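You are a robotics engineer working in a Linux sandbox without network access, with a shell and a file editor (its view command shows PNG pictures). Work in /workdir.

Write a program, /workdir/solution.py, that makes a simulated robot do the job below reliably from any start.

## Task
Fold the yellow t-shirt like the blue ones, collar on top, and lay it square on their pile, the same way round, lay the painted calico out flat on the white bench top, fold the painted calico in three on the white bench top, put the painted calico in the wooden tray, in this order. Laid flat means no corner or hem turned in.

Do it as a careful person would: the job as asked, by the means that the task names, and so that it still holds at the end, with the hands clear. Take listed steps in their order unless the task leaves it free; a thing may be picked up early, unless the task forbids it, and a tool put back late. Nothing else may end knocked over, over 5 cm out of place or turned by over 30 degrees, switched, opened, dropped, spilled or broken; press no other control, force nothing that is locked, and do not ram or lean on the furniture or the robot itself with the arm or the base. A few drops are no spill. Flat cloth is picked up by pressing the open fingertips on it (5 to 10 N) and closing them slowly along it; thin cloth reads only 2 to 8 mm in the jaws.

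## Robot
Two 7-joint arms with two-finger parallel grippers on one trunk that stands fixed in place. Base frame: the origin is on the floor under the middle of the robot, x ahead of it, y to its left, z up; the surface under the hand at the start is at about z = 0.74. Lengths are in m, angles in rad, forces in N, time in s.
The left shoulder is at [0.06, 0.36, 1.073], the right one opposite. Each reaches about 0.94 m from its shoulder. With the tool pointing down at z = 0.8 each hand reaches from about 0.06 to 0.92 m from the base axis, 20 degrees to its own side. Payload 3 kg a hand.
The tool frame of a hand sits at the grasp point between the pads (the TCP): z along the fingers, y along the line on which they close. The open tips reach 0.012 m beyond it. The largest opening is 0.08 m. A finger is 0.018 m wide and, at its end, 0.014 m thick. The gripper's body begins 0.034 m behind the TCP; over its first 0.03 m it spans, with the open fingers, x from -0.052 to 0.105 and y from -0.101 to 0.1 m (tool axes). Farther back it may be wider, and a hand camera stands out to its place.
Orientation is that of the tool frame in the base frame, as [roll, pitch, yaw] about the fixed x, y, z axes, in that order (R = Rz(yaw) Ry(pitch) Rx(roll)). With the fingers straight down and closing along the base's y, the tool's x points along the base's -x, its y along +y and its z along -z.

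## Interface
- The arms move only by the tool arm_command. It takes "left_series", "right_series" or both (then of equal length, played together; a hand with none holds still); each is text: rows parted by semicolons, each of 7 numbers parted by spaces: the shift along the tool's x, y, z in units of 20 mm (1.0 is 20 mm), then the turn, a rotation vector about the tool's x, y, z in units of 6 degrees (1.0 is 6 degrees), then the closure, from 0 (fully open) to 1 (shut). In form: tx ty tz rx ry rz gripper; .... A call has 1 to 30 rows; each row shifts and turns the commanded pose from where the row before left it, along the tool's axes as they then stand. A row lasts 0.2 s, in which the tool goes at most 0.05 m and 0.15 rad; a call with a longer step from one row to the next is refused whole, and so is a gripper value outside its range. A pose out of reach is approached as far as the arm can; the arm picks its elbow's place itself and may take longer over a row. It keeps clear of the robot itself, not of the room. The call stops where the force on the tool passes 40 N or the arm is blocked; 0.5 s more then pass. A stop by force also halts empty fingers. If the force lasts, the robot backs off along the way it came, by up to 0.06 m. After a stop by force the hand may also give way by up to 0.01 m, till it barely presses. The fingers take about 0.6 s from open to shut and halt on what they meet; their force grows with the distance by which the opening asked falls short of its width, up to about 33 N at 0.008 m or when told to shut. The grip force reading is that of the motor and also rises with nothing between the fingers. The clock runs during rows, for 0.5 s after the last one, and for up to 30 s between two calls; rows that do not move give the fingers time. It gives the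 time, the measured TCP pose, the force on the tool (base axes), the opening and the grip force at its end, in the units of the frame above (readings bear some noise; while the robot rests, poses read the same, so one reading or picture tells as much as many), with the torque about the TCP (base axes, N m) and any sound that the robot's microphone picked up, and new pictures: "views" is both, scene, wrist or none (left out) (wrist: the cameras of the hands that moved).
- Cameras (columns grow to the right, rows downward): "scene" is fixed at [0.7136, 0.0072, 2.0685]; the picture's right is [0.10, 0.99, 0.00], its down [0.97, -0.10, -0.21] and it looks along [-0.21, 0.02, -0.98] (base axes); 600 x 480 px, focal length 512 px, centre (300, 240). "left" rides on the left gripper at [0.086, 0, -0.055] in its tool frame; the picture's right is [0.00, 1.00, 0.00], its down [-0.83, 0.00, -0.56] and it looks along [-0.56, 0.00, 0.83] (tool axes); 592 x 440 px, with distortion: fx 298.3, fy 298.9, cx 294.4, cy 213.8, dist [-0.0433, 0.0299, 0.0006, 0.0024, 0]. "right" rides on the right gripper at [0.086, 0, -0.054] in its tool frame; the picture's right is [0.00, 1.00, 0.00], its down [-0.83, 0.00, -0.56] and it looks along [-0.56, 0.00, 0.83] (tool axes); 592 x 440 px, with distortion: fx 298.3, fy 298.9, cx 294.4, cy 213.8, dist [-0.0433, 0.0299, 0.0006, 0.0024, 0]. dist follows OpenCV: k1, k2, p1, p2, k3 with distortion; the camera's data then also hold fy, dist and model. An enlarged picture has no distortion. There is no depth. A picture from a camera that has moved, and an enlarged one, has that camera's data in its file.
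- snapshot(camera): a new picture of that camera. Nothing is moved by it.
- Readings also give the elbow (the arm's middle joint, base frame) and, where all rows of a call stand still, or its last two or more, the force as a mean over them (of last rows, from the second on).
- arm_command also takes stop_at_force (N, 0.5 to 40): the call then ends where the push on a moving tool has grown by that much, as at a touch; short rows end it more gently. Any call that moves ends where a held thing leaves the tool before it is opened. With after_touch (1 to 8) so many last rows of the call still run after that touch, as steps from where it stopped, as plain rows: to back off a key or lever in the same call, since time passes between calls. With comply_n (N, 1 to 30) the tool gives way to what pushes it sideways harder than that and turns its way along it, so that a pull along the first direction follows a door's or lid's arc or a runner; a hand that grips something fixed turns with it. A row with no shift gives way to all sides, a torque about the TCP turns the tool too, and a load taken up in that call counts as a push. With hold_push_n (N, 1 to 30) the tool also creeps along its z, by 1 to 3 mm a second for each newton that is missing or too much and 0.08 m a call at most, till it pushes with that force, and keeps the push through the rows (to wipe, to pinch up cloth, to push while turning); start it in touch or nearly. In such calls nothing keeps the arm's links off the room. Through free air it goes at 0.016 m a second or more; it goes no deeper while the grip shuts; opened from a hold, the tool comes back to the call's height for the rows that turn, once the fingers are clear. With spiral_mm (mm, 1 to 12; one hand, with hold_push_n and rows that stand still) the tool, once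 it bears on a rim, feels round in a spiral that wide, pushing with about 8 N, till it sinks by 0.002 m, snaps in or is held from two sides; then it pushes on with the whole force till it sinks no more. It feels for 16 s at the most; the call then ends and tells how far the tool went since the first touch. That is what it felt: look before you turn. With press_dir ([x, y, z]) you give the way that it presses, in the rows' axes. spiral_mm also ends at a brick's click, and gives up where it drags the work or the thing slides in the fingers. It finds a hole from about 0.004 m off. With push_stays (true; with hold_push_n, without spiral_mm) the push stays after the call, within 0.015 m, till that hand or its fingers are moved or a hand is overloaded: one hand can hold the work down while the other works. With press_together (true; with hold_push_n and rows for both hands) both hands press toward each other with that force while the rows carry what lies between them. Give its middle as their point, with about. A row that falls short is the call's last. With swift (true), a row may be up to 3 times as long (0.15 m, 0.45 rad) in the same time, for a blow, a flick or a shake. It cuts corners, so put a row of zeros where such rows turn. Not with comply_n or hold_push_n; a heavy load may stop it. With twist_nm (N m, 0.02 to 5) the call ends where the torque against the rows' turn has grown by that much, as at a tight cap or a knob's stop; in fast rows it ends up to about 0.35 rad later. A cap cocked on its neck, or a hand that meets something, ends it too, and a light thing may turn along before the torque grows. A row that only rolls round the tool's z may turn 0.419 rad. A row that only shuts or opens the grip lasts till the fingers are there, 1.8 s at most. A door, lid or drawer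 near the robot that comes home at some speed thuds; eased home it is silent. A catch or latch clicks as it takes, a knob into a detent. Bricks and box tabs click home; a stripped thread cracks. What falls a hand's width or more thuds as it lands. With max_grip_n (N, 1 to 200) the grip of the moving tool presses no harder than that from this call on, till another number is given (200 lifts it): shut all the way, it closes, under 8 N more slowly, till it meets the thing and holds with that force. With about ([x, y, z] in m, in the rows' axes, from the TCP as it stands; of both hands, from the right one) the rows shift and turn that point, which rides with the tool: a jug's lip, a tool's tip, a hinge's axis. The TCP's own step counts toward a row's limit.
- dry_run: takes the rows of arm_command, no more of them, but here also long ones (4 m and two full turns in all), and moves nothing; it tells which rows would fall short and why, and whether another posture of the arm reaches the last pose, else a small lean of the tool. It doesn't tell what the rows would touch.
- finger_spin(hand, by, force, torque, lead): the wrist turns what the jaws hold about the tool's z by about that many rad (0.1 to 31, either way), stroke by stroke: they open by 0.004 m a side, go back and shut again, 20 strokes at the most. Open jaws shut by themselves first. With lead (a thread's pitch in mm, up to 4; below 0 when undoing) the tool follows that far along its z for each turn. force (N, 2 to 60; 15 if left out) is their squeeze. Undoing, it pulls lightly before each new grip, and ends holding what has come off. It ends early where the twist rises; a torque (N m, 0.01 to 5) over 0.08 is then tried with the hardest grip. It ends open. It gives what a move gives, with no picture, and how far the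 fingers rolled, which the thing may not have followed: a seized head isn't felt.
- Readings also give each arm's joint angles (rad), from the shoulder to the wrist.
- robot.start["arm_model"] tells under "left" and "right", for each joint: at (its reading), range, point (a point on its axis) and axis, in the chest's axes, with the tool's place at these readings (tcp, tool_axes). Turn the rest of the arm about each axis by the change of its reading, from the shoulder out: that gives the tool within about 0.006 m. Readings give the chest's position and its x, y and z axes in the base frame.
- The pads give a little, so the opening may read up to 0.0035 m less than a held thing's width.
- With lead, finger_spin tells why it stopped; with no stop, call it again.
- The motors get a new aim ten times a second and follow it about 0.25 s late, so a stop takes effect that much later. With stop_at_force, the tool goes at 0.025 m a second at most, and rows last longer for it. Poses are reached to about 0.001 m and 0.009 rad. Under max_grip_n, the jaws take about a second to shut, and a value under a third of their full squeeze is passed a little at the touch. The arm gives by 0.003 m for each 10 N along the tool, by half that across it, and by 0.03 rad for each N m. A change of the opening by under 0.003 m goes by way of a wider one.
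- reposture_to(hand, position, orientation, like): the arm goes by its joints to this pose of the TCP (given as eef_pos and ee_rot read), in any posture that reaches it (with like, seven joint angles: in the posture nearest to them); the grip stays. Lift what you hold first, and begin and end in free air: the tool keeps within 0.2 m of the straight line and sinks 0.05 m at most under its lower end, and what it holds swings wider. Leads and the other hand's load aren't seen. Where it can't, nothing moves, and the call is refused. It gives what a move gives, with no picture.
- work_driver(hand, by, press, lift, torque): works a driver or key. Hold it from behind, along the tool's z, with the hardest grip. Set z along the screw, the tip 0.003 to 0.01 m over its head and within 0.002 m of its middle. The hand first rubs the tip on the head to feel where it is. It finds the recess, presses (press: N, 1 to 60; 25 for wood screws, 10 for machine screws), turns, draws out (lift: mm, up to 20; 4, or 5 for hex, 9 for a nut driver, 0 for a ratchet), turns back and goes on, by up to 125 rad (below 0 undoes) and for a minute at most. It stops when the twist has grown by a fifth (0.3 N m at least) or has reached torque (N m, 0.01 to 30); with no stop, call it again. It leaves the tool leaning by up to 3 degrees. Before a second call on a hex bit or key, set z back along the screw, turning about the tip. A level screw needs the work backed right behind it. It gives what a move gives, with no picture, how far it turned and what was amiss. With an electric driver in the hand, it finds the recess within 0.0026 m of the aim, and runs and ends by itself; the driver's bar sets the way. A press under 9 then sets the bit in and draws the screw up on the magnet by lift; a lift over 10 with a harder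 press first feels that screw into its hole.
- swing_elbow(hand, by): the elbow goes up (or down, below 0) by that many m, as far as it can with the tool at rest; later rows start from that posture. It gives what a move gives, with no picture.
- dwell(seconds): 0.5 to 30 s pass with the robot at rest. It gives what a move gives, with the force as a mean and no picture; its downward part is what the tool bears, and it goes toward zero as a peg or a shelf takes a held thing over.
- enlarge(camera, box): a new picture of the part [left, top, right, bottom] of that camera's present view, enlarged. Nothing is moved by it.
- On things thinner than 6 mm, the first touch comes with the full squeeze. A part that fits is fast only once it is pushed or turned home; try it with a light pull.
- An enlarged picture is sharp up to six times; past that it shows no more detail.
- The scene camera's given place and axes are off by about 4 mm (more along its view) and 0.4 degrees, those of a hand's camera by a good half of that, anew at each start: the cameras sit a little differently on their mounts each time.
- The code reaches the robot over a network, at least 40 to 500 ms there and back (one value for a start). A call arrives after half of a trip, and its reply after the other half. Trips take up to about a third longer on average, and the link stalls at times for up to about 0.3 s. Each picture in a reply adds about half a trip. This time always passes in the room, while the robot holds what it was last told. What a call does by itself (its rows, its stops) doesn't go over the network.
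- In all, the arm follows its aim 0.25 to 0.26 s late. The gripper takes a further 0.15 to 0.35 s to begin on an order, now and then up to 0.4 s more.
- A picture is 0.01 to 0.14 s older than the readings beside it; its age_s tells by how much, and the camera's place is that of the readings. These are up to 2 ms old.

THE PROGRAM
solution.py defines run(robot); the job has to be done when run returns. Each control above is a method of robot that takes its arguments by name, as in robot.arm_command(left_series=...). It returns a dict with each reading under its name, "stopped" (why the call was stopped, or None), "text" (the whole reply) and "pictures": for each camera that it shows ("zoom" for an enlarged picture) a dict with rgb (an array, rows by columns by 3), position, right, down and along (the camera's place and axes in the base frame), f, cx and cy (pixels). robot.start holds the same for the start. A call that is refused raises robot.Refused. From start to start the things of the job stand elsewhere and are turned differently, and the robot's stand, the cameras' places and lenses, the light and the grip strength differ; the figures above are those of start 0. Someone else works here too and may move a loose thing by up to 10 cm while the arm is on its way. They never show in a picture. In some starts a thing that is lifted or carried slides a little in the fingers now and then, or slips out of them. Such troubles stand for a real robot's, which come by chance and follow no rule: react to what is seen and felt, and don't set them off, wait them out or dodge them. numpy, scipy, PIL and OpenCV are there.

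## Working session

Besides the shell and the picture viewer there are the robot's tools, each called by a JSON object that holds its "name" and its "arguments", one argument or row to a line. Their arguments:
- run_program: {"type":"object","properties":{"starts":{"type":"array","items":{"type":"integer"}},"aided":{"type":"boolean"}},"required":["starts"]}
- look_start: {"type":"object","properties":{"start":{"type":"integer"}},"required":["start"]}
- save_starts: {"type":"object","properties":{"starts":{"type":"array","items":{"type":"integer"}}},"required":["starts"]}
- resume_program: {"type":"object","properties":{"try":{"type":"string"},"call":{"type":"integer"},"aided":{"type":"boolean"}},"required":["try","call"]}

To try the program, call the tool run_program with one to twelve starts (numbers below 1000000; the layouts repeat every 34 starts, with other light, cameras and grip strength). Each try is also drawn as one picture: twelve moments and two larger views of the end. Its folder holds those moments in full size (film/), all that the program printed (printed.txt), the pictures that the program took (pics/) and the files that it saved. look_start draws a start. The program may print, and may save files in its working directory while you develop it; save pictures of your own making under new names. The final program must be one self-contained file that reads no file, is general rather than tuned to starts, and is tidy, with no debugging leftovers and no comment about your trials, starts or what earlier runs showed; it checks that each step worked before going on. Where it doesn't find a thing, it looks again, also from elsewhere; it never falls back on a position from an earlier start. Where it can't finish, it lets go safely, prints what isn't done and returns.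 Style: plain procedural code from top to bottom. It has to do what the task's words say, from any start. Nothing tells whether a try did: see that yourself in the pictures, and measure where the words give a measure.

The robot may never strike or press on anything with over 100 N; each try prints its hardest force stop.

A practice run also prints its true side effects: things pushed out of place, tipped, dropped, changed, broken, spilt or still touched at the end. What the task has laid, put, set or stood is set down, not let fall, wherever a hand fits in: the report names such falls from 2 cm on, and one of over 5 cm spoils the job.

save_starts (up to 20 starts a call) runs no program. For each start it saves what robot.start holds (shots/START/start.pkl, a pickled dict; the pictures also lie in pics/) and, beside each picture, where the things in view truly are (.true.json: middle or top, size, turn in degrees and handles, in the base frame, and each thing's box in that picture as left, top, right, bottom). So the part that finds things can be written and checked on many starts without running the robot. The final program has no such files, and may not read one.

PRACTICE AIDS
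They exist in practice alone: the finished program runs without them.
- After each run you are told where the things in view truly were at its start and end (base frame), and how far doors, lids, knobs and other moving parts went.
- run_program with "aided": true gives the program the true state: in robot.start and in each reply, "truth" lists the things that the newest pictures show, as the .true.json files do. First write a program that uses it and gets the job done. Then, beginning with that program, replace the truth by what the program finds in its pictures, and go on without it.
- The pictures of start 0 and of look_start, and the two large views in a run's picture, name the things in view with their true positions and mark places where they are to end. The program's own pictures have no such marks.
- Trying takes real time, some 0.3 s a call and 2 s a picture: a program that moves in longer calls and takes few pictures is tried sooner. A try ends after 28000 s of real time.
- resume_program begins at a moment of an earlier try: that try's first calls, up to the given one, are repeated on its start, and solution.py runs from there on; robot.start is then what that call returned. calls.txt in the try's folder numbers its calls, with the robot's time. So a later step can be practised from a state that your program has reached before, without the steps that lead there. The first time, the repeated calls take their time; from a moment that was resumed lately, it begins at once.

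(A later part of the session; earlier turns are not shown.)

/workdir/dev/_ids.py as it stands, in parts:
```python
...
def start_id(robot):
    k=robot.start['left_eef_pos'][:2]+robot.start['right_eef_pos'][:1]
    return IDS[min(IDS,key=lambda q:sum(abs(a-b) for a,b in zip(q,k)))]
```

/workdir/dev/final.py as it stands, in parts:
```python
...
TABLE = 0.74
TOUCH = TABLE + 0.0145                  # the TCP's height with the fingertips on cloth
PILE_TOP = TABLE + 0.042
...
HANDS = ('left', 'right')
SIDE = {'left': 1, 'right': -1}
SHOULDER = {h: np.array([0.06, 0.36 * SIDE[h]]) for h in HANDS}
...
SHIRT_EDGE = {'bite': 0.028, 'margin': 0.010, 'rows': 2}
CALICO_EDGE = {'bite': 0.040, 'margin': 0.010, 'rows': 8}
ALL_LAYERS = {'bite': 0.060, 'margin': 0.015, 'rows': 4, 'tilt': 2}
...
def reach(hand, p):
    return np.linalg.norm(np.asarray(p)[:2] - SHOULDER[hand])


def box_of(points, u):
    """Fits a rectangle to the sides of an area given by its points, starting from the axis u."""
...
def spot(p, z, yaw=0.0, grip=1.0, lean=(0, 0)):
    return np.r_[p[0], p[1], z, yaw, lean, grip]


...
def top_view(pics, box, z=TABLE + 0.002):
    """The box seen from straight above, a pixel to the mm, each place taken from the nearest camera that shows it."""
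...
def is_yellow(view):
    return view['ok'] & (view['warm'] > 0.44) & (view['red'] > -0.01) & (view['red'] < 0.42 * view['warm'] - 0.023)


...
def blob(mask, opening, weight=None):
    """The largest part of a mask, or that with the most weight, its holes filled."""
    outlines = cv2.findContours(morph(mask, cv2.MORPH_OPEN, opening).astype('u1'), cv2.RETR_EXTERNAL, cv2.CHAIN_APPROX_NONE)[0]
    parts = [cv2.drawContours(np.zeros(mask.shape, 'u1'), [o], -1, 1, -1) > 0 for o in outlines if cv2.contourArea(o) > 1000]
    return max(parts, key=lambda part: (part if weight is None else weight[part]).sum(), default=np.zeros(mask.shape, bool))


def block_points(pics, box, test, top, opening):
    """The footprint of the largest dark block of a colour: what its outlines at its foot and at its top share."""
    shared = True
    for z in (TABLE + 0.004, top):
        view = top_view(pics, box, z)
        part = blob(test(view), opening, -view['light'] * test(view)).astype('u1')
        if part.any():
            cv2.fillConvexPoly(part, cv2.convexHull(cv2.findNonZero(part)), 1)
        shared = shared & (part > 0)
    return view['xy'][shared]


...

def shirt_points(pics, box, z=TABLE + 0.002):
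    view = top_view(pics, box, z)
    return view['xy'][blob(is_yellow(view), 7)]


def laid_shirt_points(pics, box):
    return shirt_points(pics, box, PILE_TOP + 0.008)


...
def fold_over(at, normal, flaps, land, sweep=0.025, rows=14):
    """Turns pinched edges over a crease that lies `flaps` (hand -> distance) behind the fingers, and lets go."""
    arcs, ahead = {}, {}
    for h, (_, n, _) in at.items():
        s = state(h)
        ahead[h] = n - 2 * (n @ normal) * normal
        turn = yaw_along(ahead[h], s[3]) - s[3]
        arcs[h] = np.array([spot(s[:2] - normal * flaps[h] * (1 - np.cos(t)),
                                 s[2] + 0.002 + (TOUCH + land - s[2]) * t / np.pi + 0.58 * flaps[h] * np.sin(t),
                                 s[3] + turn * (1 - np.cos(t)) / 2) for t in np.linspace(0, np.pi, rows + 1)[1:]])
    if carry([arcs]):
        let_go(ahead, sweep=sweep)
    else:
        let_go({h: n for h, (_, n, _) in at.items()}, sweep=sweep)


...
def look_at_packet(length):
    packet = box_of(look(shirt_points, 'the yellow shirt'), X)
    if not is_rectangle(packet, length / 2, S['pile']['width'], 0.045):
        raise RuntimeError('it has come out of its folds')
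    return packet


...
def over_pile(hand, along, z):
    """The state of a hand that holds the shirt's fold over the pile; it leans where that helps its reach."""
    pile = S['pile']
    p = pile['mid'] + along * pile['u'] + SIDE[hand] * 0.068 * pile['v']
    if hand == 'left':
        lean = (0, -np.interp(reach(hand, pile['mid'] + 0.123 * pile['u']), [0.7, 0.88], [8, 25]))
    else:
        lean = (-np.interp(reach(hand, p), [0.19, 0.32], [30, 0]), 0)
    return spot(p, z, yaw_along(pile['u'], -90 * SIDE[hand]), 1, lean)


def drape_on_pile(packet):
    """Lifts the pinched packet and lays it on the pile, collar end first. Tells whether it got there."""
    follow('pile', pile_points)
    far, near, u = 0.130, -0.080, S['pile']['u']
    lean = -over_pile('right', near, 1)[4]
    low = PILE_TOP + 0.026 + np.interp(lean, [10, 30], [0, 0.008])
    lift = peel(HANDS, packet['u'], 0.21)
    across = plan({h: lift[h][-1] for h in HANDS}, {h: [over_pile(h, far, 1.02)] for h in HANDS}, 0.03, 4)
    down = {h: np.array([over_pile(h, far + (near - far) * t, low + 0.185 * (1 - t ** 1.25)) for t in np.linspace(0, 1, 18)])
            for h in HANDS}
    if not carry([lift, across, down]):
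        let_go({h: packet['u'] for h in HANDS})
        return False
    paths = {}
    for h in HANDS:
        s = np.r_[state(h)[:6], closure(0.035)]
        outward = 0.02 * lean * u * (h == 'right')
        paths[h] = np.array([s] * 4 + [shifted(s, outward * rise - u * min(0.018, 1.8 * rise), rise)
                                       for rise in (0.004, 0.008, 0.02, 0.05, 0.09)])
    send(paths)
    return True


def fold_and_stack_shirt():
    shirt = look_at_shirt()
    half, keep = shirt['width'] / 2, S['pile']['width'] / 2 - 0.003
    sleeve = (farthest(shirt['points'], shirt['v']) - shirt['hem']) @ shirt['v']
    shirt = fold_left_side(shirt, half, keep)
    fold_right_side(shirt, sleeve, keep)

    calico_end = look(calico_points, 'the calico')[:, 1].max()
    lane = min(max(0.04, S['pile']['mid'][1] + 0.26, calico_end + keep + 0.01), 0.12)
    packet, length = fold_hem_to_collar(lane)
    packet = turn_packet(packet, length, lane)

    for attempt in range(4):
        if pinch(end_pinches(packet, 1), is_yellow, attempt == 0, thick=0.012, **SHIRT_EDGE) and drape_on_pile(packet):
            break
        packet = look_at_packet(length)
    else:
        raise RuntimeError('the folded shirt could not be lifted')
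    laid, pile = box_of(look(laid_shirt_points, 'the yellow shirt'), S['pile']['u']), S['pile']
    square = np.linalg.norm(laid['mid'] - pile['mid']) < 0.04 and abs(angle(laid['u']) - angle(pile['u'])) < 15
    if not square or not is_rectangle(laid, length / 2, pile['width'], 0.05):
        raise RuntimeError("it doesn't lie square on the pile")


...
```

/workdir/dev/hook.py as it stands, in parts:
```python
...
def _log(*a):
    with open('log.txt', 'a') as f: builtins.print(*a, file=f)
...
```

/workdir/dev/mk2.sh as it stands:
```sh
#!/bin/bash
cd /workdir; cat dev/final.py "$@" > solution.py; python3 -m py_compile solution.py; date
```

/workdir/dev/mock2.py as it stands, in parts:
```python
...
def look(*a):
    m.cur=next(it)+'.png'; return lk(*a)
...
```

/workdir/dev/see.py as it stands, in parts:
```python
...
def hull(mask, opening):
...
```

View /tmp/a.png

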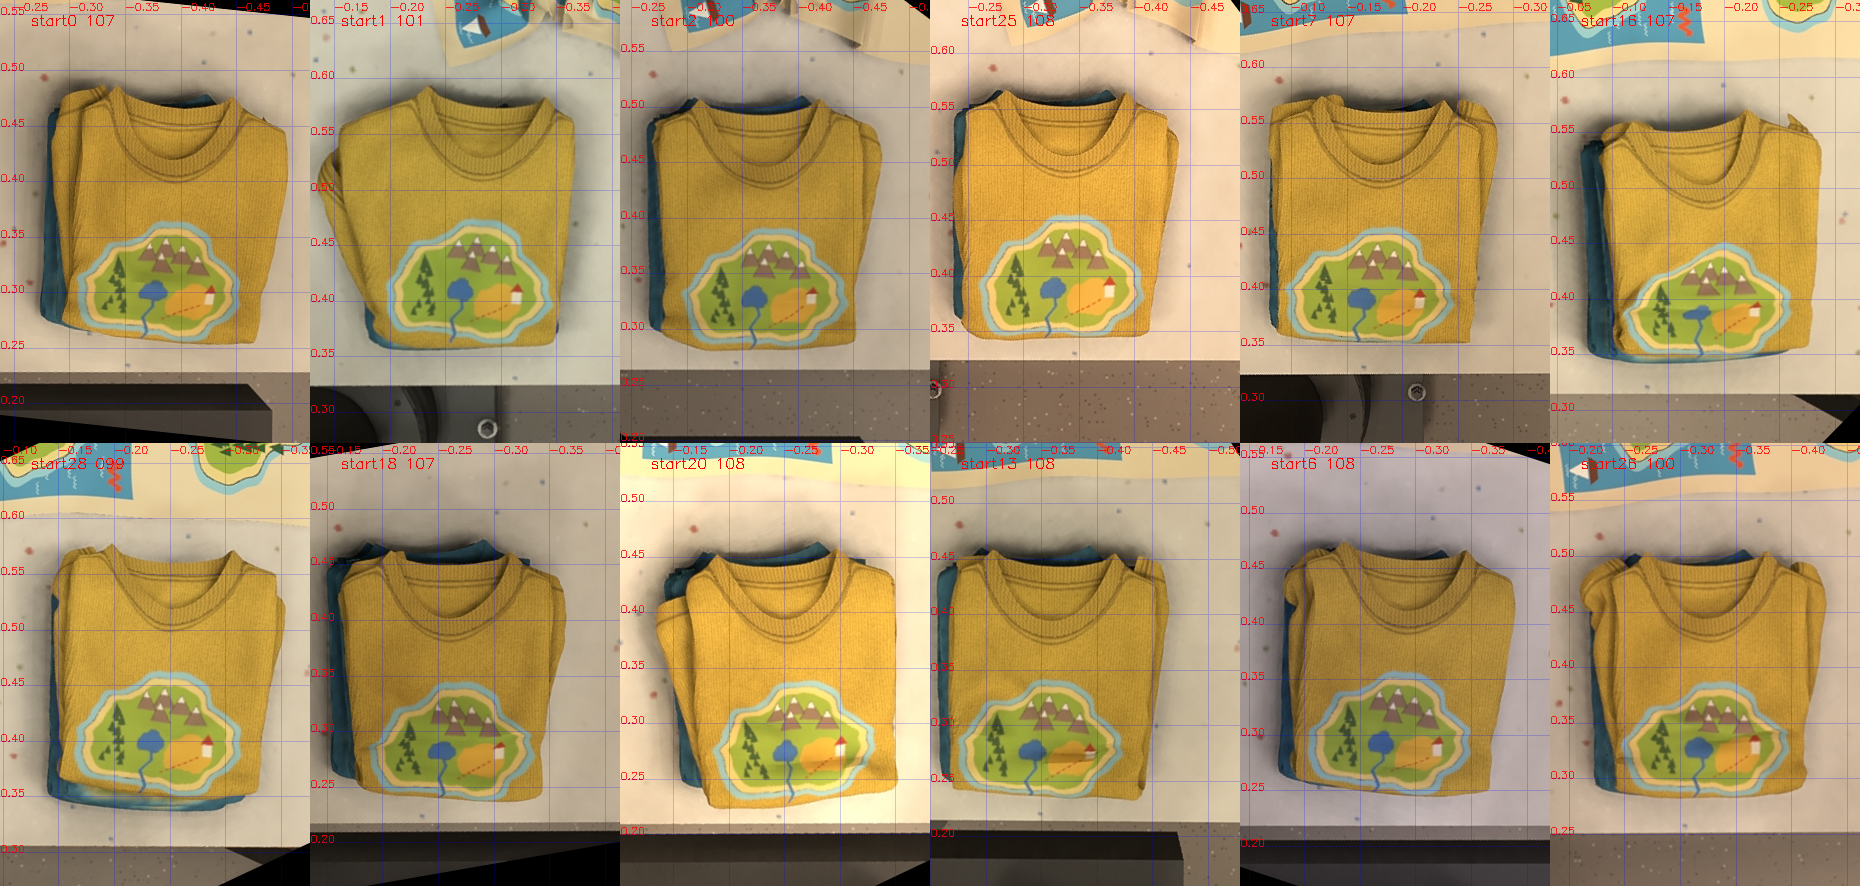

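View /tmp/b.png

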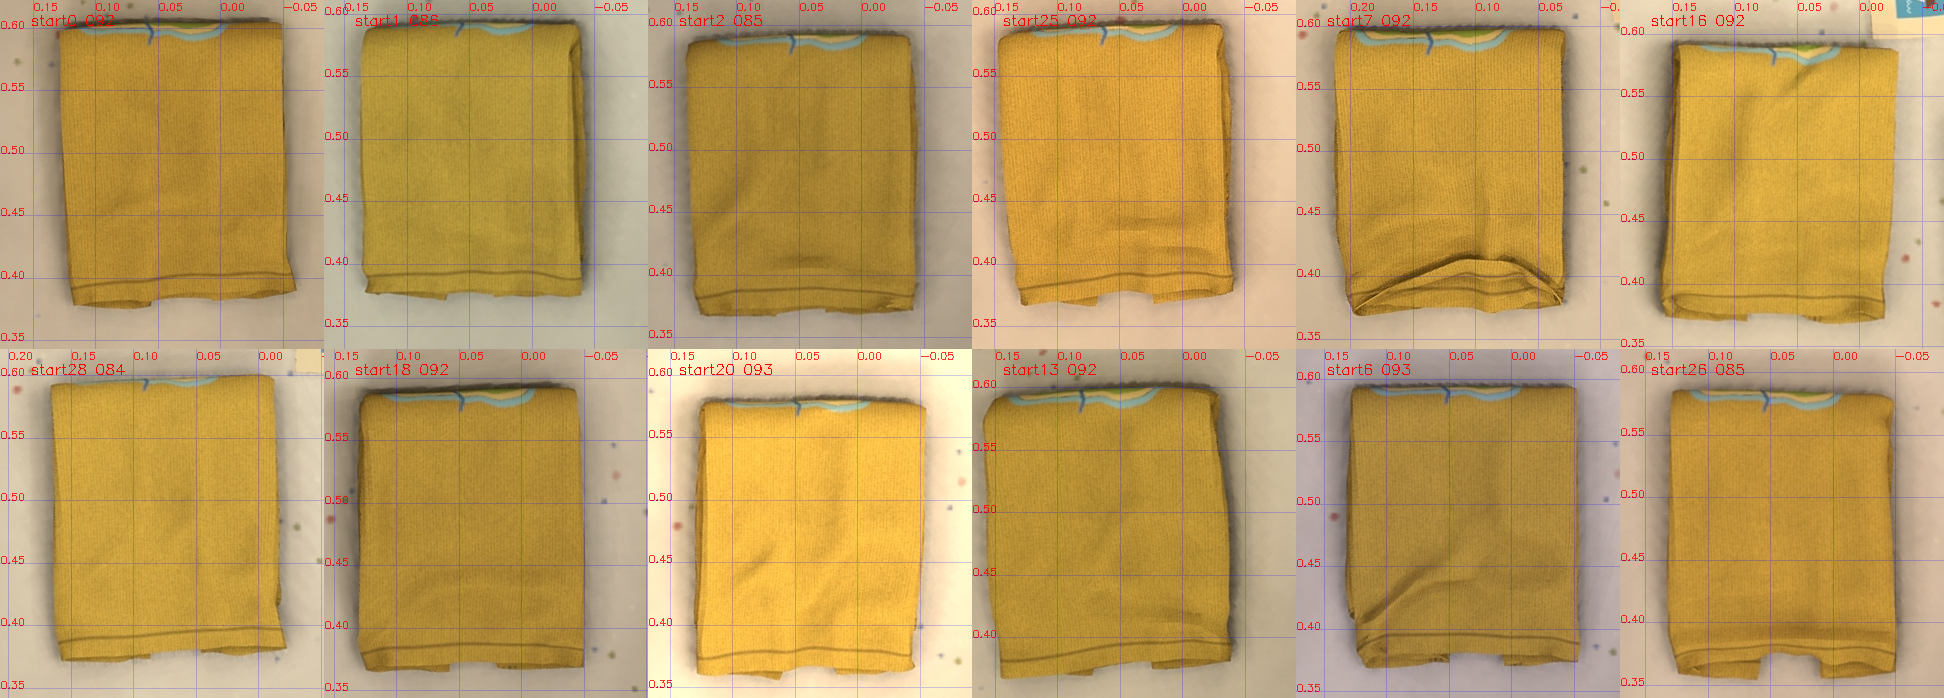

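```bash
cd /workdir; cat runs/016_start1/log.txt | tail -14; ls runs/016_start1/film; cat runs/016_start1/calls.txt | tail -22
```

```text
pinch t118 l(0.329,0.105,0.7560 g7.9/6) r(0.331,-0.027,0.7563 g2.9/38)
carry t124 l(0.744,0.108,0.7683 g7.1/4) r(0.746,-0.026,0.7683 g2.8/38)
!REACH left  (row 7: the arm would meet the other arm; short by 0.008 m and 0.0 rad)
!SEND None t127 l(0.761,0.108,0.7723 g30.6/0) r(0.771,-0.026,0.7770 g30.2/0)
look shirt (0.663,0.041) a3.6 L0.218/0.225 W0.174/0.179 A0.0380
press t152 r(0.479,0.040,0.7648 g80.2/0)
look shirt (0.470,0.046) a0.3 L0.213/0.219 W0.177/0.179 A0.0377
edge l 7
edge r 13
pinch t175 l(0.574,0.114,0.7608 g3.3/16) r(0.581,-0.020,0.7609 g5.1/38)
follow [ 0.451 -0.262]
carry t188 l(0.369,-0.197,0.8085 g2.9/15) r(0.372,-0.333,0.8086 g5.2/38)
look laid_shirt (0.482,-0.260) a-2.4 L0.169/0.231 W0.209/0.228 A0.0293
end t197  2769
00_0s.png
01_7s.png
02_27s.png
03_39s.png
04_57s.png
05_77s.png
06_84s.png
07_102s.png
08_124s.png
09_141s.png
10_175s.png
11_198s.png
57 133.1 s snapshot
58 133.5 s enlarge
59 139.1 s arm_command
60 141.4 s arm_command
61 148.1 s arm_command
62 152.3 s arm_command
63 158.1 s arm_command
64 158.3 s snapshot
65 158.7 s enlarge
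66 163.7 s arm_command
67 163.9 s snapshot
68 164.1 s snapshot
69 166.8 s arm_command
70 175.3 s arm_command
71 175.5 s snapshot
72 179.0 s arm_command
73 182.8 s arm_command
74 188.1 s arm_command
75 191.6 s arm_command
76 197.1 s arm_command
77 197.3 s snapshot
78 197.6 s enlarge
```

View /workdir/runs/016_start1/film.png

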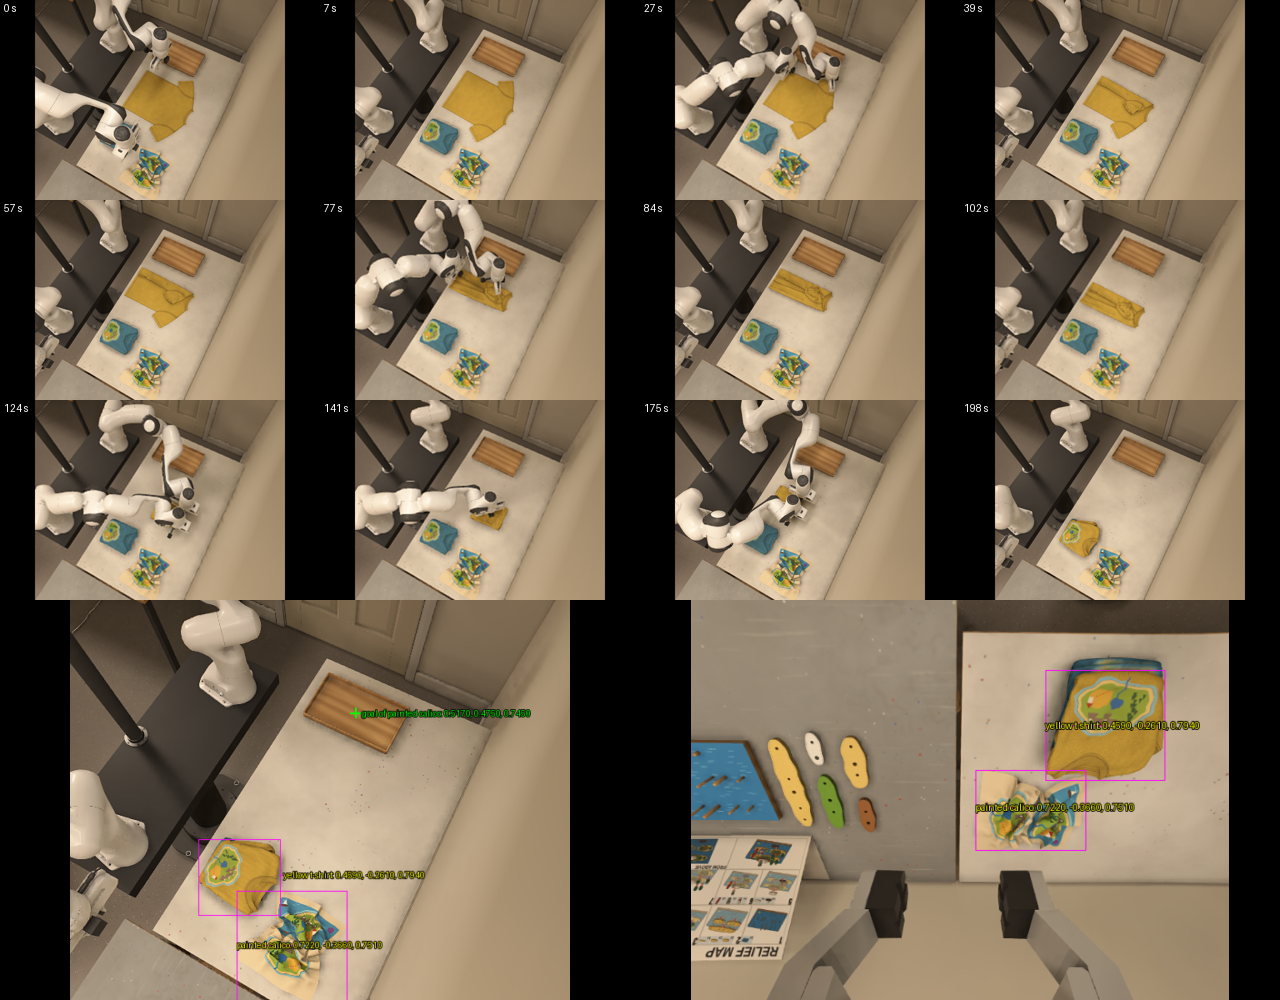

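```bash
cd /workdir; for s in 0 1 2 25 7 16 28 18 20 13 6 26; do echo $s $(grep -E '^pinch|^carry' runs/016_start$s/log.txt | sed -E 's/\([-0-9.]+,[-0-9.]+,0.([0-9]+) g([0-9.]+)\/[0-9]+\)/\2/g; s/pinch t[0-9]+/|/; s/carry t[0-9]+/>/'); done; grep -h 'pinch' runs/016_start*/log.txt | tail -0; for s in 0 1 2 25 7 16 28 18 20 13 6 26; do grep '^pinch' runs/016_start$s/log.txt | tail -1; done; ls runs/016_start1/pics | tail -12
```

```text
0 | l2.8 r2.5 > l3.0 r2.5 | l2.7 r4.3 > l2.3 r4.3 | l3.7 r3.3 > l3.6 r3.1 | l4.8 r4.7 > l4.7 r4.3
1 | l2.7 r2.6 > l2.5 r2.6 | l2.6 r4.1 > l2.6 r4.1 | l7.9 r2.9 > l7.1 r2.8 | l3.3 r5.1 > l2.9 r5.2
2 | l2.7 r2.9 > l2.6 r2.9 | l2.9 r4.1 > l3.0 r4.1 | l3.4 r5.4 > l3.4 r5.4 | l6.7 r6.9 > l6.0 r6.1
25 | l3.4 r3.6 > l3.1 r3.6 | l2.7 r3.9 > l2.7 r3.9 | l8.0 r4.0 > l3.5 r4.0 | l6.9 r7.4 > l6.6 r6.8
7 | l2.6 r3.6 > l2.4 r3.6 | l2.4 r2.1 > l2.4 r2.1 | l3.5 r3.0 > l3.5 r3.0 | l6.2 r5.2 > l6.1 r5.2
16 | l2.6 r3.8 > l2.4 r3.8 | l2.4 r2.5 > l2.4 r2.5 | l3.0 r3.2 > l3.0 r3.1 | l7.3 r4.9 > l5.2 r4.8
28 | l4.0 r3.0 > l2.4 r3.0 | l3.0 r2.6 > l2.2 r2.6 | l3.9 r7.9 > l3.7 r3.2 | l4.1 r6.2 > l3.6 r5.2
18 | l3.9 r2.5 > l3.8 r2.5 | l2.7 r2.8 > l2.7 r2.7 | l3.5 r3.6 > l3.5 r3.6 | l7.5 r6.0 > l6.5 r4.4
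20 | l3.4 r3.1 > l3.5 r3.1 | l2.7 r3.9 > l2.7 r3.7 | l3.7 r4.6 > l3.7 r4.5 | l4.7 r6.1 > l4.7 r6.0
13 | l4.0 r2.3 > l3.7 r2.3 | l2.6 r2.4 > l2.6 r2.4 | l3.7 r4.3 > l3.7 r4.3 | l6.3 r4.2 > l4.6 r4.1
6 | l3.0 r2.9 > l2.9 r2.9 | l3.0 r2.2 > l2.9 r2.2 | l3.3 r2.9 > l3.3 r2.9 | l4.7 r6.2 > l3.8 r4.2
26 | l2.3 r3.3 > l2.3 r3.3 | l2.3 r2.9 > l2.3 r2.9 | l3.1 r4.0 > l3.1 r3.9 | l3.4 r4.6 > l3.1 r4.5
pinch t176 l(0.588,0.118,0.7617 g4.8/33) r(0.590,-0.017,0.7617 g4.7/32)
pinch t175 l(0.574,0.114,0.7608 g3.3/16) r(0.581,-0.020,0.7609 g5.1/38)
pinch t169 l(0.580,0.108,0.7615 g6.7/14) r(0.584,-0.024,0.7628 g6.9/13)
pinch t180 l(0.573,0.114,0.7613 g6.9/14) r(0.579,-0.018,0.7611 g7.4/11)
pinch t198 l(0.585,0.195,0.7611 g6.2/17) r(0.586,0.061,0.7608 g5.2/38)
pinch t197 l(0.587,0.122,0.7620 g7.3/21) r(0.590,-0.013,0.7609 g4.9/36)
pinch t178 l(0.588,0.147,0.7631 g4.1/33) r(0.593,0.013,0.7614 g6.2/18)
pinch t182 l(0.585,0.099,0.7637 g7.5/20) r(0.588,-0.035,0.7613 g6.0/11)
pinch t194 l(0.581,0.103,0.7613 g4.7/38) r(0.582,-0.032,0.7603 g6.1/24)
pinch t189 l(0.583,0.124,0.7623 g6.3/12) r(0.595,-0.011,0.7628 g4.2/34)
pinch t179 l(0.587,0.109,0.7610 g4.7/36) r(0.587,-0.025,0.7617 g6.2/22)
pinch t178 l(0.592,0.114,0.7613 g3.4/44) r(0.587,-0.021,0.7607 g4.6/44)
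086_zoom.json
086_zoom.png
088_left.json
088_left.png
089_right.json
089_right.png
093_scene.json
093_scene.png
100_scene.json
100_scene.png
101_zoom.json
101_zoom.png
```

```bash
cd /workdir; cat dev/_ids.py | head -20; python3 - <<'EOF'
p='dev/final.py'; s=open(p).read()
def rep(a,b):
    global s
    assert s.count(a)==1,(s.count(a),a); s=s.replace(a,b)
rep("""def block_points(""","""def hull(mask):
    filled = mask.astype('u1')
    if mask.any():
        cv2.fillConvexPoly(filled, cv2.convexHull(cv2.findNonZero(filled)), 1)
    return filled > 0


def block_points(""")
rep("""        part = blob(test(view), opening, -view['light'] * test(view)).astype('u1')
        if part.any():
            cv2.fillConvexPoly(part, cv2.convexHull(cv2.findNonZero(part)), 1)
        shared = shared & (part > 0)
""","""        shared = shared & hull(blob(test(view), opening, -view['light'] * test(view)))
""")
rep("""def shirt_points(pics, box, z=TABLE + 0.002):
    view = top_view(pics, box, z)
    return view['xy'][blob(is_yellow(view), 7)]


def laid_shirt_points(pics, box):
    return shirt_points(pics, box, PILE_TOP + 0.008)
""","""def shirt_points(pics, box):
    view = top_view(pics, box)
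    return view['xy'][blob(is_yellow(view), 7)]


def packet_points(pics, box, base=TABLE):
    \"\"\"The folded shirt, together with its print, which reaches round the fold.\"\"\"
    view = top_view(pics, box, base + 0.008)
    return view['xy'][hull(blob(is_yellow(view), 7))]


def laid_packet_points(pics, box):
    return packet_points(pics, box, PILE_TOP)
""")
rep("packet = box_of(look(shirt_points, 'the yellow shirt'), X)","packet = box_of(look(packet_points, 'the yellow shirt'), X)")
rep("look(laid_shirt_points,","look(laid_packet_points,")
rep("""        arcs[h] = np.array([spot(s[:2] - normal * flaps[h] * (1 - np.cos(t)),
                                 s[2] + 0.002 + (TOUCH + land - s[2]) * t / np.pi + 0.58 * flaps[h] * np.sin(t),
                                 s[3] + turn * (1 - np.cos(t)) / 2) for t in np.linspace(0, np.pi, rows + 1)[1:]])
""","""        end = s[:2] - 2 * flaps[h] * normal
        lean = np.interp(reach(h, end), [0.68, 0.82], [0, 12]) * (end - SHOULDER[h]) / reach(h, end)
        t = np.linspace(0, 1, rows + 1)[1:]
        heights = s[2] + 0.002 + (TOUCH + land - s[2]) * t + 0.58 * flaps[h] * np.sin(np.pi * t)
        arcs[h] = np.array([spot(s[:2] + (end - s[:2]) * part, z, s[3] + turn * part, 1, lean * part)
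                            for part, z in zip((1 - np.cos(np.pi * t)) / 2, heights)])
""")
rep("""CALICO_EDGE =""","""SHIRT_FOLD = {'bite': 0.038, 'margin': 0.010, 'rows': 2}
CALICO_EDGE =""")
rep("thick=0.012, **SHIRT_EDGE) and","thick=0.012, **SHIRT_FOLD) and")
rep("p = pile['mid'] + along * pile['u'] + SIDE[hand] * 0.068 * pile['v']","p = pile['mid'] + along * pile['u'] + (SIDE[hand] * 0.068 + 0.003) * pile['v']")
rep("far, near, u = 0.130, -0.080,","far, near, u = 0.135, -0.075,")
rep("for h in HANDS}, 0.03, 4)","for h in HANDS}, 0.03, 8)")
open(p,'w').write(s)
EOF
cat > dev/var.py <<'EOF'
_V=[dict(bite=0.038,margin=0.010,rows=2),dict(bite=0.038,margin=0.010,rows=2,tilt=5),dict(bite=0.05,margin=0.012,rows=3,tilt=3),dict(bite=0.03,margin=0.015,rows=2,tilt=8)]
_run0=run
def run(robot):
    k=[0, 1, 2, 25, 7, 16, 28, 18, 20, 13, 6, 26].index(start_id(robot))
    SHIRT_FOLD.update(_V[k%4]); _log('variant',SHIRT_FOLD); _run0(robot)
EOF
bash dev/mk2.sh dev/hook.py; python3 dev/mock2.py | tail -22 | head -10
```

```text
IDS = {(0.5998, 0.158, 0.434): 0, (0.5053, 0.212, 0.599): 1, (0.535, 0.18, 0.5162): 2, (0.6491, 0.2449, 0.5504): 3, (0.4865, 0.1849, 0.5833): 4, (0.6459, 0.2501, 0.5017): 5, (0.5154, 0.2264, 0.5246): 6, (0.5337, 0.3878, 0.6177): 7, (0.4919, 0.1703, 0.5605): 8, (0.6061, 0.2339, 0.5806): 9, (0.459, 0.2381, 0.6007): 10, (0.5056, 0.0907, 0.4479): 11, (0.5509, 0.2853, 0.5785): 12, (0.5455, 0.1077, 0.4624): 13, (0.5992, 0.1763, 0.5008): 14, (0.5409, 0.2492, 0.4853): 15, (0.5671, 0.3745, 0.4801): 16, (0.4573, 0.2358, 0.4747): 17, (0.591, 0.2554, 0.5679): 18, (0.491, 0.2037, 0.4574): 19, (0.5602, 0.2612, 0.4968): 20, (0.4841, 0.1845, 0.6037): 21, (0.5129, 0.1108, 0.5427): 22, (0.5265, 0.1644, 0.4531): 23, (0.5441, 0.1539, 0.6346): 24, (0.5496, 0.1281, 0.4818): 25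, (0.5646, 0.1368, 0.6199): 26, (0.5078, 0.1916, 0.6432): 27, (0.5008, 0.277, 0.4919): 28, (0.5262, 0.325, 0.6202): 29, (0.5185, 0.2077, 0.5612): 30, (0.5615, 0.1857, 0.5317): 31, (0.5483, 0.2588, 0.5981): 32, (0.5215, 0.2635, 0.5784): 33, (0.5857, 0.1756, 0.4584): 34, (0.6296, 0.1699, 0.5538): 35, (0.5846, 0.1455, 0.5739): 36, (0.5951, 0.2258, 0.4884): 69, (0.5248, 0.1114, 0.5867): 70, (0.6172, 0.1798, 0.4972): 104}
def start_id(robot):
    k=robot.start['left_eef_pos'][:2]+robot.start['right_eef_pos'][:1]
    return IDS[min(IDS,key=lambda q:sum(abs(a-b) for a,b in zip(q,k)))]

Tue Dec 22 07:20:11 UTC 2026
pinch t155 l(0.609,0.118,0.7695 g4.5/0) r(0.613,-0.018,0.7695 g4.5/0)
follow [ 0.353 -0.369]
carry t167 l(0.282,-0.294,0.8127 g4.5/0) r(0.275,-0.430,0.8127 g4.5/0)
look laid_packet (0.356,-0.382) a-1.3 L0.242/0.244 W0.189/0.194 A0.0444
look calico (0.677,-0.441) a88.4 L0.427/0.505 W0.268/0.332 A0.1227
press t190 r(0.641,0.175,0.7565 g60.0/0)
look calico (0.679,0.014) a89.3 L0.419/0.434 W0.268/0.282 A0.1137
press t206 l(0.453,0.160,0.7565 g60.0/0) r(0.453,-0.060,0.7565 g60.0/0)
look calico (0.494,0.049) a89.7 L0.418/0.433 W0.267/0.281 A0.1136
pinch t222 l(0.608,-0.149,0.7575 g4.5/0) r(0.374,-0.154,0.7575 g4.5/0)
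```

```bash
cd /workdir; bash dev/mk2.sh dev/hook.py dev/_ids.py dev/var.py
```

```text
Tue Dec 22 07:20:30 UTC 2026
```

{"name": "run_program", "arguments": {
  "starts": [0,1,2,25,7,16,28,18,20,13,6,26]
}}

```text
start 0: the program ran to its end; ended at 363 s after 133 calls; force stops 0; side effects: none; picture: runs/017_start0/film.png
truly, at the start (base frame, m): yellow t-shirt middle [0.478, 0.02, 0.742]; painted calico middle [0.676, -0.444, 0.741]; white bench top top [0.547, 0.0, 0.74], turned -90.0 degrees; calico tray top [0.384, 0.477, 0.745], turned -3.0 degrees; folded blue t-shirt middle [0.354, -0.372, 0.771], turned -93.0 degrees; folded blue t-shirt middle [0.353, -0.371, 0.75], turned -95.0 degrees
truly, at the end (base frame, m): yellow t-shirt middle [0.333, -0.368, 0.797]; painted calico middle [0.387, 0.477, 0.75]; white bench top top [0.547, 0.0, 0.74], turned -90.0 degrees; calico tray top [0.384, 0.477, 0.745], turned -3.0 degrees
Done.

start 1: the program ran to its end; ended at 400 s after 149 calls; force stops 0; side effects: none; picture: runs/017_start1/film.png
truly, at the start (base frame, m): yellow t-shirt middle [0.587, 0.088, 0.742]; painted calico middle [0.722, -0.366, 0.751]; white bench top top [0.647, 0.05, 0.74], turned -90.0 degrees; calico tray top [0.517, 0.475, 0.745], turned 0.0 degrees; folded blue t-shirt middle [0.453, -0.261, 0.771], turned -87.0 degrees; wooden tray middle [0.517, 0.475, 0.752], turned 0.0 degrees
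truly, at the end (base frame, m): yellow t-shirt middle [0.441, -0.264, 0.795]; painted calico middle [0.522, 0.47, 0.75]; white bench top top [0.647, 0.05, 0.74], turned -90.0 degrees; calico tray top [0.517, 0.475, 0.745], turned 0.0 degrees
Done.

start 2: the program ran to its end; ended at 389 s after 145 calls; force stops 0; side effects: none; picture: runs/017_start2/film.png
truly, at the start (base frame, m): yellow t-shirt middle [0.528, 0.02, 0.742]; painted calico middle [0.672, -0.416, 0.751]; white bench top top [0.597, 0.0, 0.74], turned -90.0 degrees; calico tray top [0.732, 0.457, 0.745], turned 2.0 degrees; folded blue t-shirt middle [0.397, -0.367, 0.771], turned -89.0 degrees; folded blue t-shirt middle [0.395, -0.364, 0.75], turned -92.0 degrees; wooden tray middle [0.732, 0.457, 0.752], turned 2.0 degrees
truly, at the end (base frame, m): yellow t-shirt middle [0.36, -0.365, 0.796]; painted calico middle [0.74, 0.456, 0.75]; white bench top top [0.597, 0.0, 0.74], turned -90.0 degrees; calico tray top [0.732, 0.457, 0.745], turned 2.0 degrees
Done.

start 25: the program ran to its end; ended at 366 s after 145 calls; force stops 0; side effects: none; picture: runs/017_start25/film.png
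truly, at the start (base frame, m): yellow t-shirt middle [0.561, 0.028, 0.742]; painted calico middle [0.722, -0.416, 0.751]; white bench top top [0.647, 0.0, 0.74], turned -90.0 degrees; calico tray top [0.517, 0.425, 0.745], turned 0.0 degrees; folded blue t-shirt middle [0.448, -0.338, 0.771], turned -90.0 degrees; folded blue t-shirt middle [0.447, -0.336, 0.75], turned -93.0 degrees; wooden tray middle [0.517, 0.425, 0.752], turned 0.0 degrees
truly, at the end (base frame, m): yellow t-shirt middle [0.437, -0.334, 0.794]; painted calico middle [0.524, 0.425, 0.75]; white bench top top [0.647, 0.0, 0.74], turned -90.0 degrees; calico tray top [0.517, 0.425, 0.745], turned 0.0 degrees
Done.

start 7: the program ran to its end; ended at 377 s after 139 calls; force stops 0; side effects: none; picture: runs/017_start7/film.png
truly, at the start (base frame, m): yellow t-shirt middle [0.578, 0.24, 0.742]; painted calico middle [0.752, -0.198, 0.741]; white bench top top [0.647, 0.2, 0.74], turned -90.0 degrees; calico tray top [0.517, 0.625, 0.745], turned 0.0 degrees; folded blue t-shirt middle [0.451, -0.167, 0.771], turned -91.0 degrees; wooden tray middle [0.517, 0.625, 0.752], turned 0.0 degrees
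truly, at the end (base frame, m): yellow t-shirt middle [0.438, -0.165, 0.794]; painted calico middle [0.524, 0.627, 0.751]; white bench top top [0.647, 0.2, 0.74], turned -90.0 degrees; calico tray top [0.517, 0.625, 0.745], turned 0.0 degrees
Done.

start 16: the program ran to its end; ended at 359 s after 136 calls; force stops 1, the hardest at 40 N; side effects: none; picture: runs/017_start16/film.png
truly, at the start (base frame, m): yellow t-shirt middle [0.578, 0.22, 0.742]; painted calico middle [0.744, -0.213, 0.741]; white bench top top [0.647, 0.2, 0.74], turned -90.0 degrees; calico tray top [0.511, 0.655, 0.745], turned 172.0 degrees; folded blue t-shirt middle [0.451, -0.187, 0.771], turned -88.0 degrees; folded blue t-shirt middle [0.45, -0.183, 0.75], turned -90.0 degrees; wooden tray middle [0.511, 0.655, 0.752], turned 172.0 degrees
truly, at the end (base frame, m): yellow t-shirt middle [0.44, -0.181, 0.794]; painted calico middle [0.529, 0.653, 0.75]; white bench top top [0.647, 0.2, 0.74], turned -90.0 degrees; calico tray top [0.511, 0.655, 0.745], turned 172.0 degrees
Done.

start 28: the program ran to its end; ended at 348 s after 131 calls; force stops 0; side effects: none; picture: runs/017_start28/film.png
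truly, at the start (base frame, m): yellow t-shirt middle [0.586, 0.185, 0.742]; painted calico middle [0.738, -0.236, 0.741]; white bench top top [0.647, 0.15, 0.74], turned -90.0 degrees; calico tray top [0.517, 0.575, 0.745], turned 0.0 degrees; folded blue t-shirt middle [0.452, -0.241, 0.771], turned -91.0 degrees; folded blue t-shirt middle [0.45, -0.24, 0.75], turned -94.0 degrees; wooden tray middle [0.517, 0.575, 0.752], turned 0.0 degrees
truly, at the end (base frame, m): yellow t-shirt middle [0.421, -0.24, 0.795]; painted calico middle [0.515, 0.565, 0.751]; white bench top top [0.647, 0.15, 0.74], turned -90.0 degrees; calico tray top [0.517, 0.575, 0.745], turned 0.0 degrees
Done.

start 18: the program ran to its end; ended at 340 s after 132 calls; force stops 0; side effects: none; picture: runs/017_start18/film.png
truly, at the start (base frame, m): yellow t-shirt middle [0.458, 0.136, 0.742]; painted calico middle [0.694, -0.327, 0.741]; white bench top top [0.547, 0.1, 0.74], turned -90.0 degrees; calico tray top [0.417, 0.525, 0.745], turned 0.0 degrees; folded blue t-shirt middle [0.357, -0.261, 0.771], turned -89.0 degrees; folded blue t-shirt middle [0.356, -0.258, 0.75], turned -91.0 degrees; wooden tray middle [0.417, 0.525, 0.752], turned 0.0 degrees
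truly, at the end (base frame, m): yellow t-shirt middle [0.337, -0.262, 0.795]; painted calico middle [0.422, 0.528, 0.754]; white bench top top [0.547, 0.1, 0.74], turned -90.0 degrees; calico tray top [0.417, 0.525, 0.745], turned 0.0 degrees
Done.

start 20: the program ran to its end; ended at 365 s after 136 calls; force stops 0; side effects: none; picture: runs/017_start20/film.png
truly, at the start (base frame, m): yellow t-shirt middle [0.443, 0.133, 0.742]; painted calico middle [0.65, -0.325, 0.741]; white bench top top [0.547, 0.1, 0.74], turned -90.0 degrees; calico tray top [0.417, 0.525, 0.745], turned 0.0 degrees; folded blue t-shirt middle [0.353, -0.249, 0.771], turned -85.0 degrees; folded blue t-shirt middle [0.354, -0.243, 0.75], turned -88.0 degrees; wooden tray middle [0.417, 0.525, 0.752], turned 0.0 degrees
truly, at the end (base frame, m): yellow t-shirt middle [0.33, -0.244, 0.794]; painted calico middle [0.424, 0.522, 0.75]; white bench top top [0.547, 0.1, 0.74], turned -90.0 degrees; calico tray top [0.417, 0.525, 0.745], turned 0.0 degrees
Done.

start 13: the program ran to its end; ended at 345 s after 133 calls; force stops 0; side effects: none; picture: runs/017_start13/film.png
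truly, at the start (base frame, m): yellow t-shirt middle [0.478, 0.02, 0.742]; painted calico middle [0.652, -0.435, 0.741]; white bench top top [0.547, 0.0, 0.74], turned -90.0 degrees; folded blue t-shirt middle [0.35, -0.357, 0.771], turned -89.0 degrees; folded blue t-shirt middle [0.348, -0.354, 0.75], turned -92.0 degrees
truly, at the end (base frame, m): yellow t-shirt middle [0.334, -0.36, 0.796]; painted calico middle [0.462, 0.472, 0.751]; white bench top top [0.547, 0.0, 0.74], turned -90.0 degrees; calico tray top [0.446, 0.476, 0.745], turned -178.0 degrees
Done.

start 6: the program ran to its end; ended at 352 s after 132 calls; force stops 0; side effects: none; picture: runs/017_start6/film.png
truly, at the start (base frame, m): yellow t-shirt middle [0.478, 0.12, 0.742]; painted calico middle [0.686, -0.32, 0.741]; white bench top top [0.547, 0.1, 0.74], turned -90.0 degrees; calico tray top [0.425, 0.549, 0.745], turned -165.0 degrees; folded blue t-shirt middle [0.353, -0.278, 0.771], turned -92.0 degrees; folded blue t-shirt middle [0.352, -0.277, 0.75], turned -95.0 degrees
truly, at the end (base frame, m): yellow t-shirt middle [0.319, -0.274, 0.795]; painted calico middle [0.435, 0.551, 0.751]; white bench top top [0.547, 0.1, 0.74], turned -90.0 degrees; calico tray top [0.425, 0.549, 0.745], turned -165.0 degrees
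Done.

start 26: the program ran to its end; ended at 358 s after 127 calls; force stops 0; side effects: none; picture: runs/017_start26/film.png
truly, at the start (base frame, m): yellow t-shirt middle [0.528, 0.07, 0.742]; painted calico middle [0.697, -0.376, 0.741]; white bench top top [0.597, 0.05, 0.74], turned -90.0 degrees; calico tray top [0.485, 0.492, 0.745], turned 18.0 degrees; folded blue t-shirt middle [0.405, -0.313, 0.771], turned -89.0 degrees; folded blue t-shirt middle [0.403, -0.31, 0.75], turned -91.0 degrees; wooden tray middle [0.485, 0.492, 0.752], turned 18.0 degrees
truly, at the end (base frame, m): yellow t-shirt middle [0.398, -0.313, 0.794]; painted calico middle [0.492, 0.498, 0.75]; white bench top top [0.597, 0.05, 0.74], turned -90.0 degrees; calico tray top [0.485, 0.492, 0.745], turned 18.0 degrees
Done.
```

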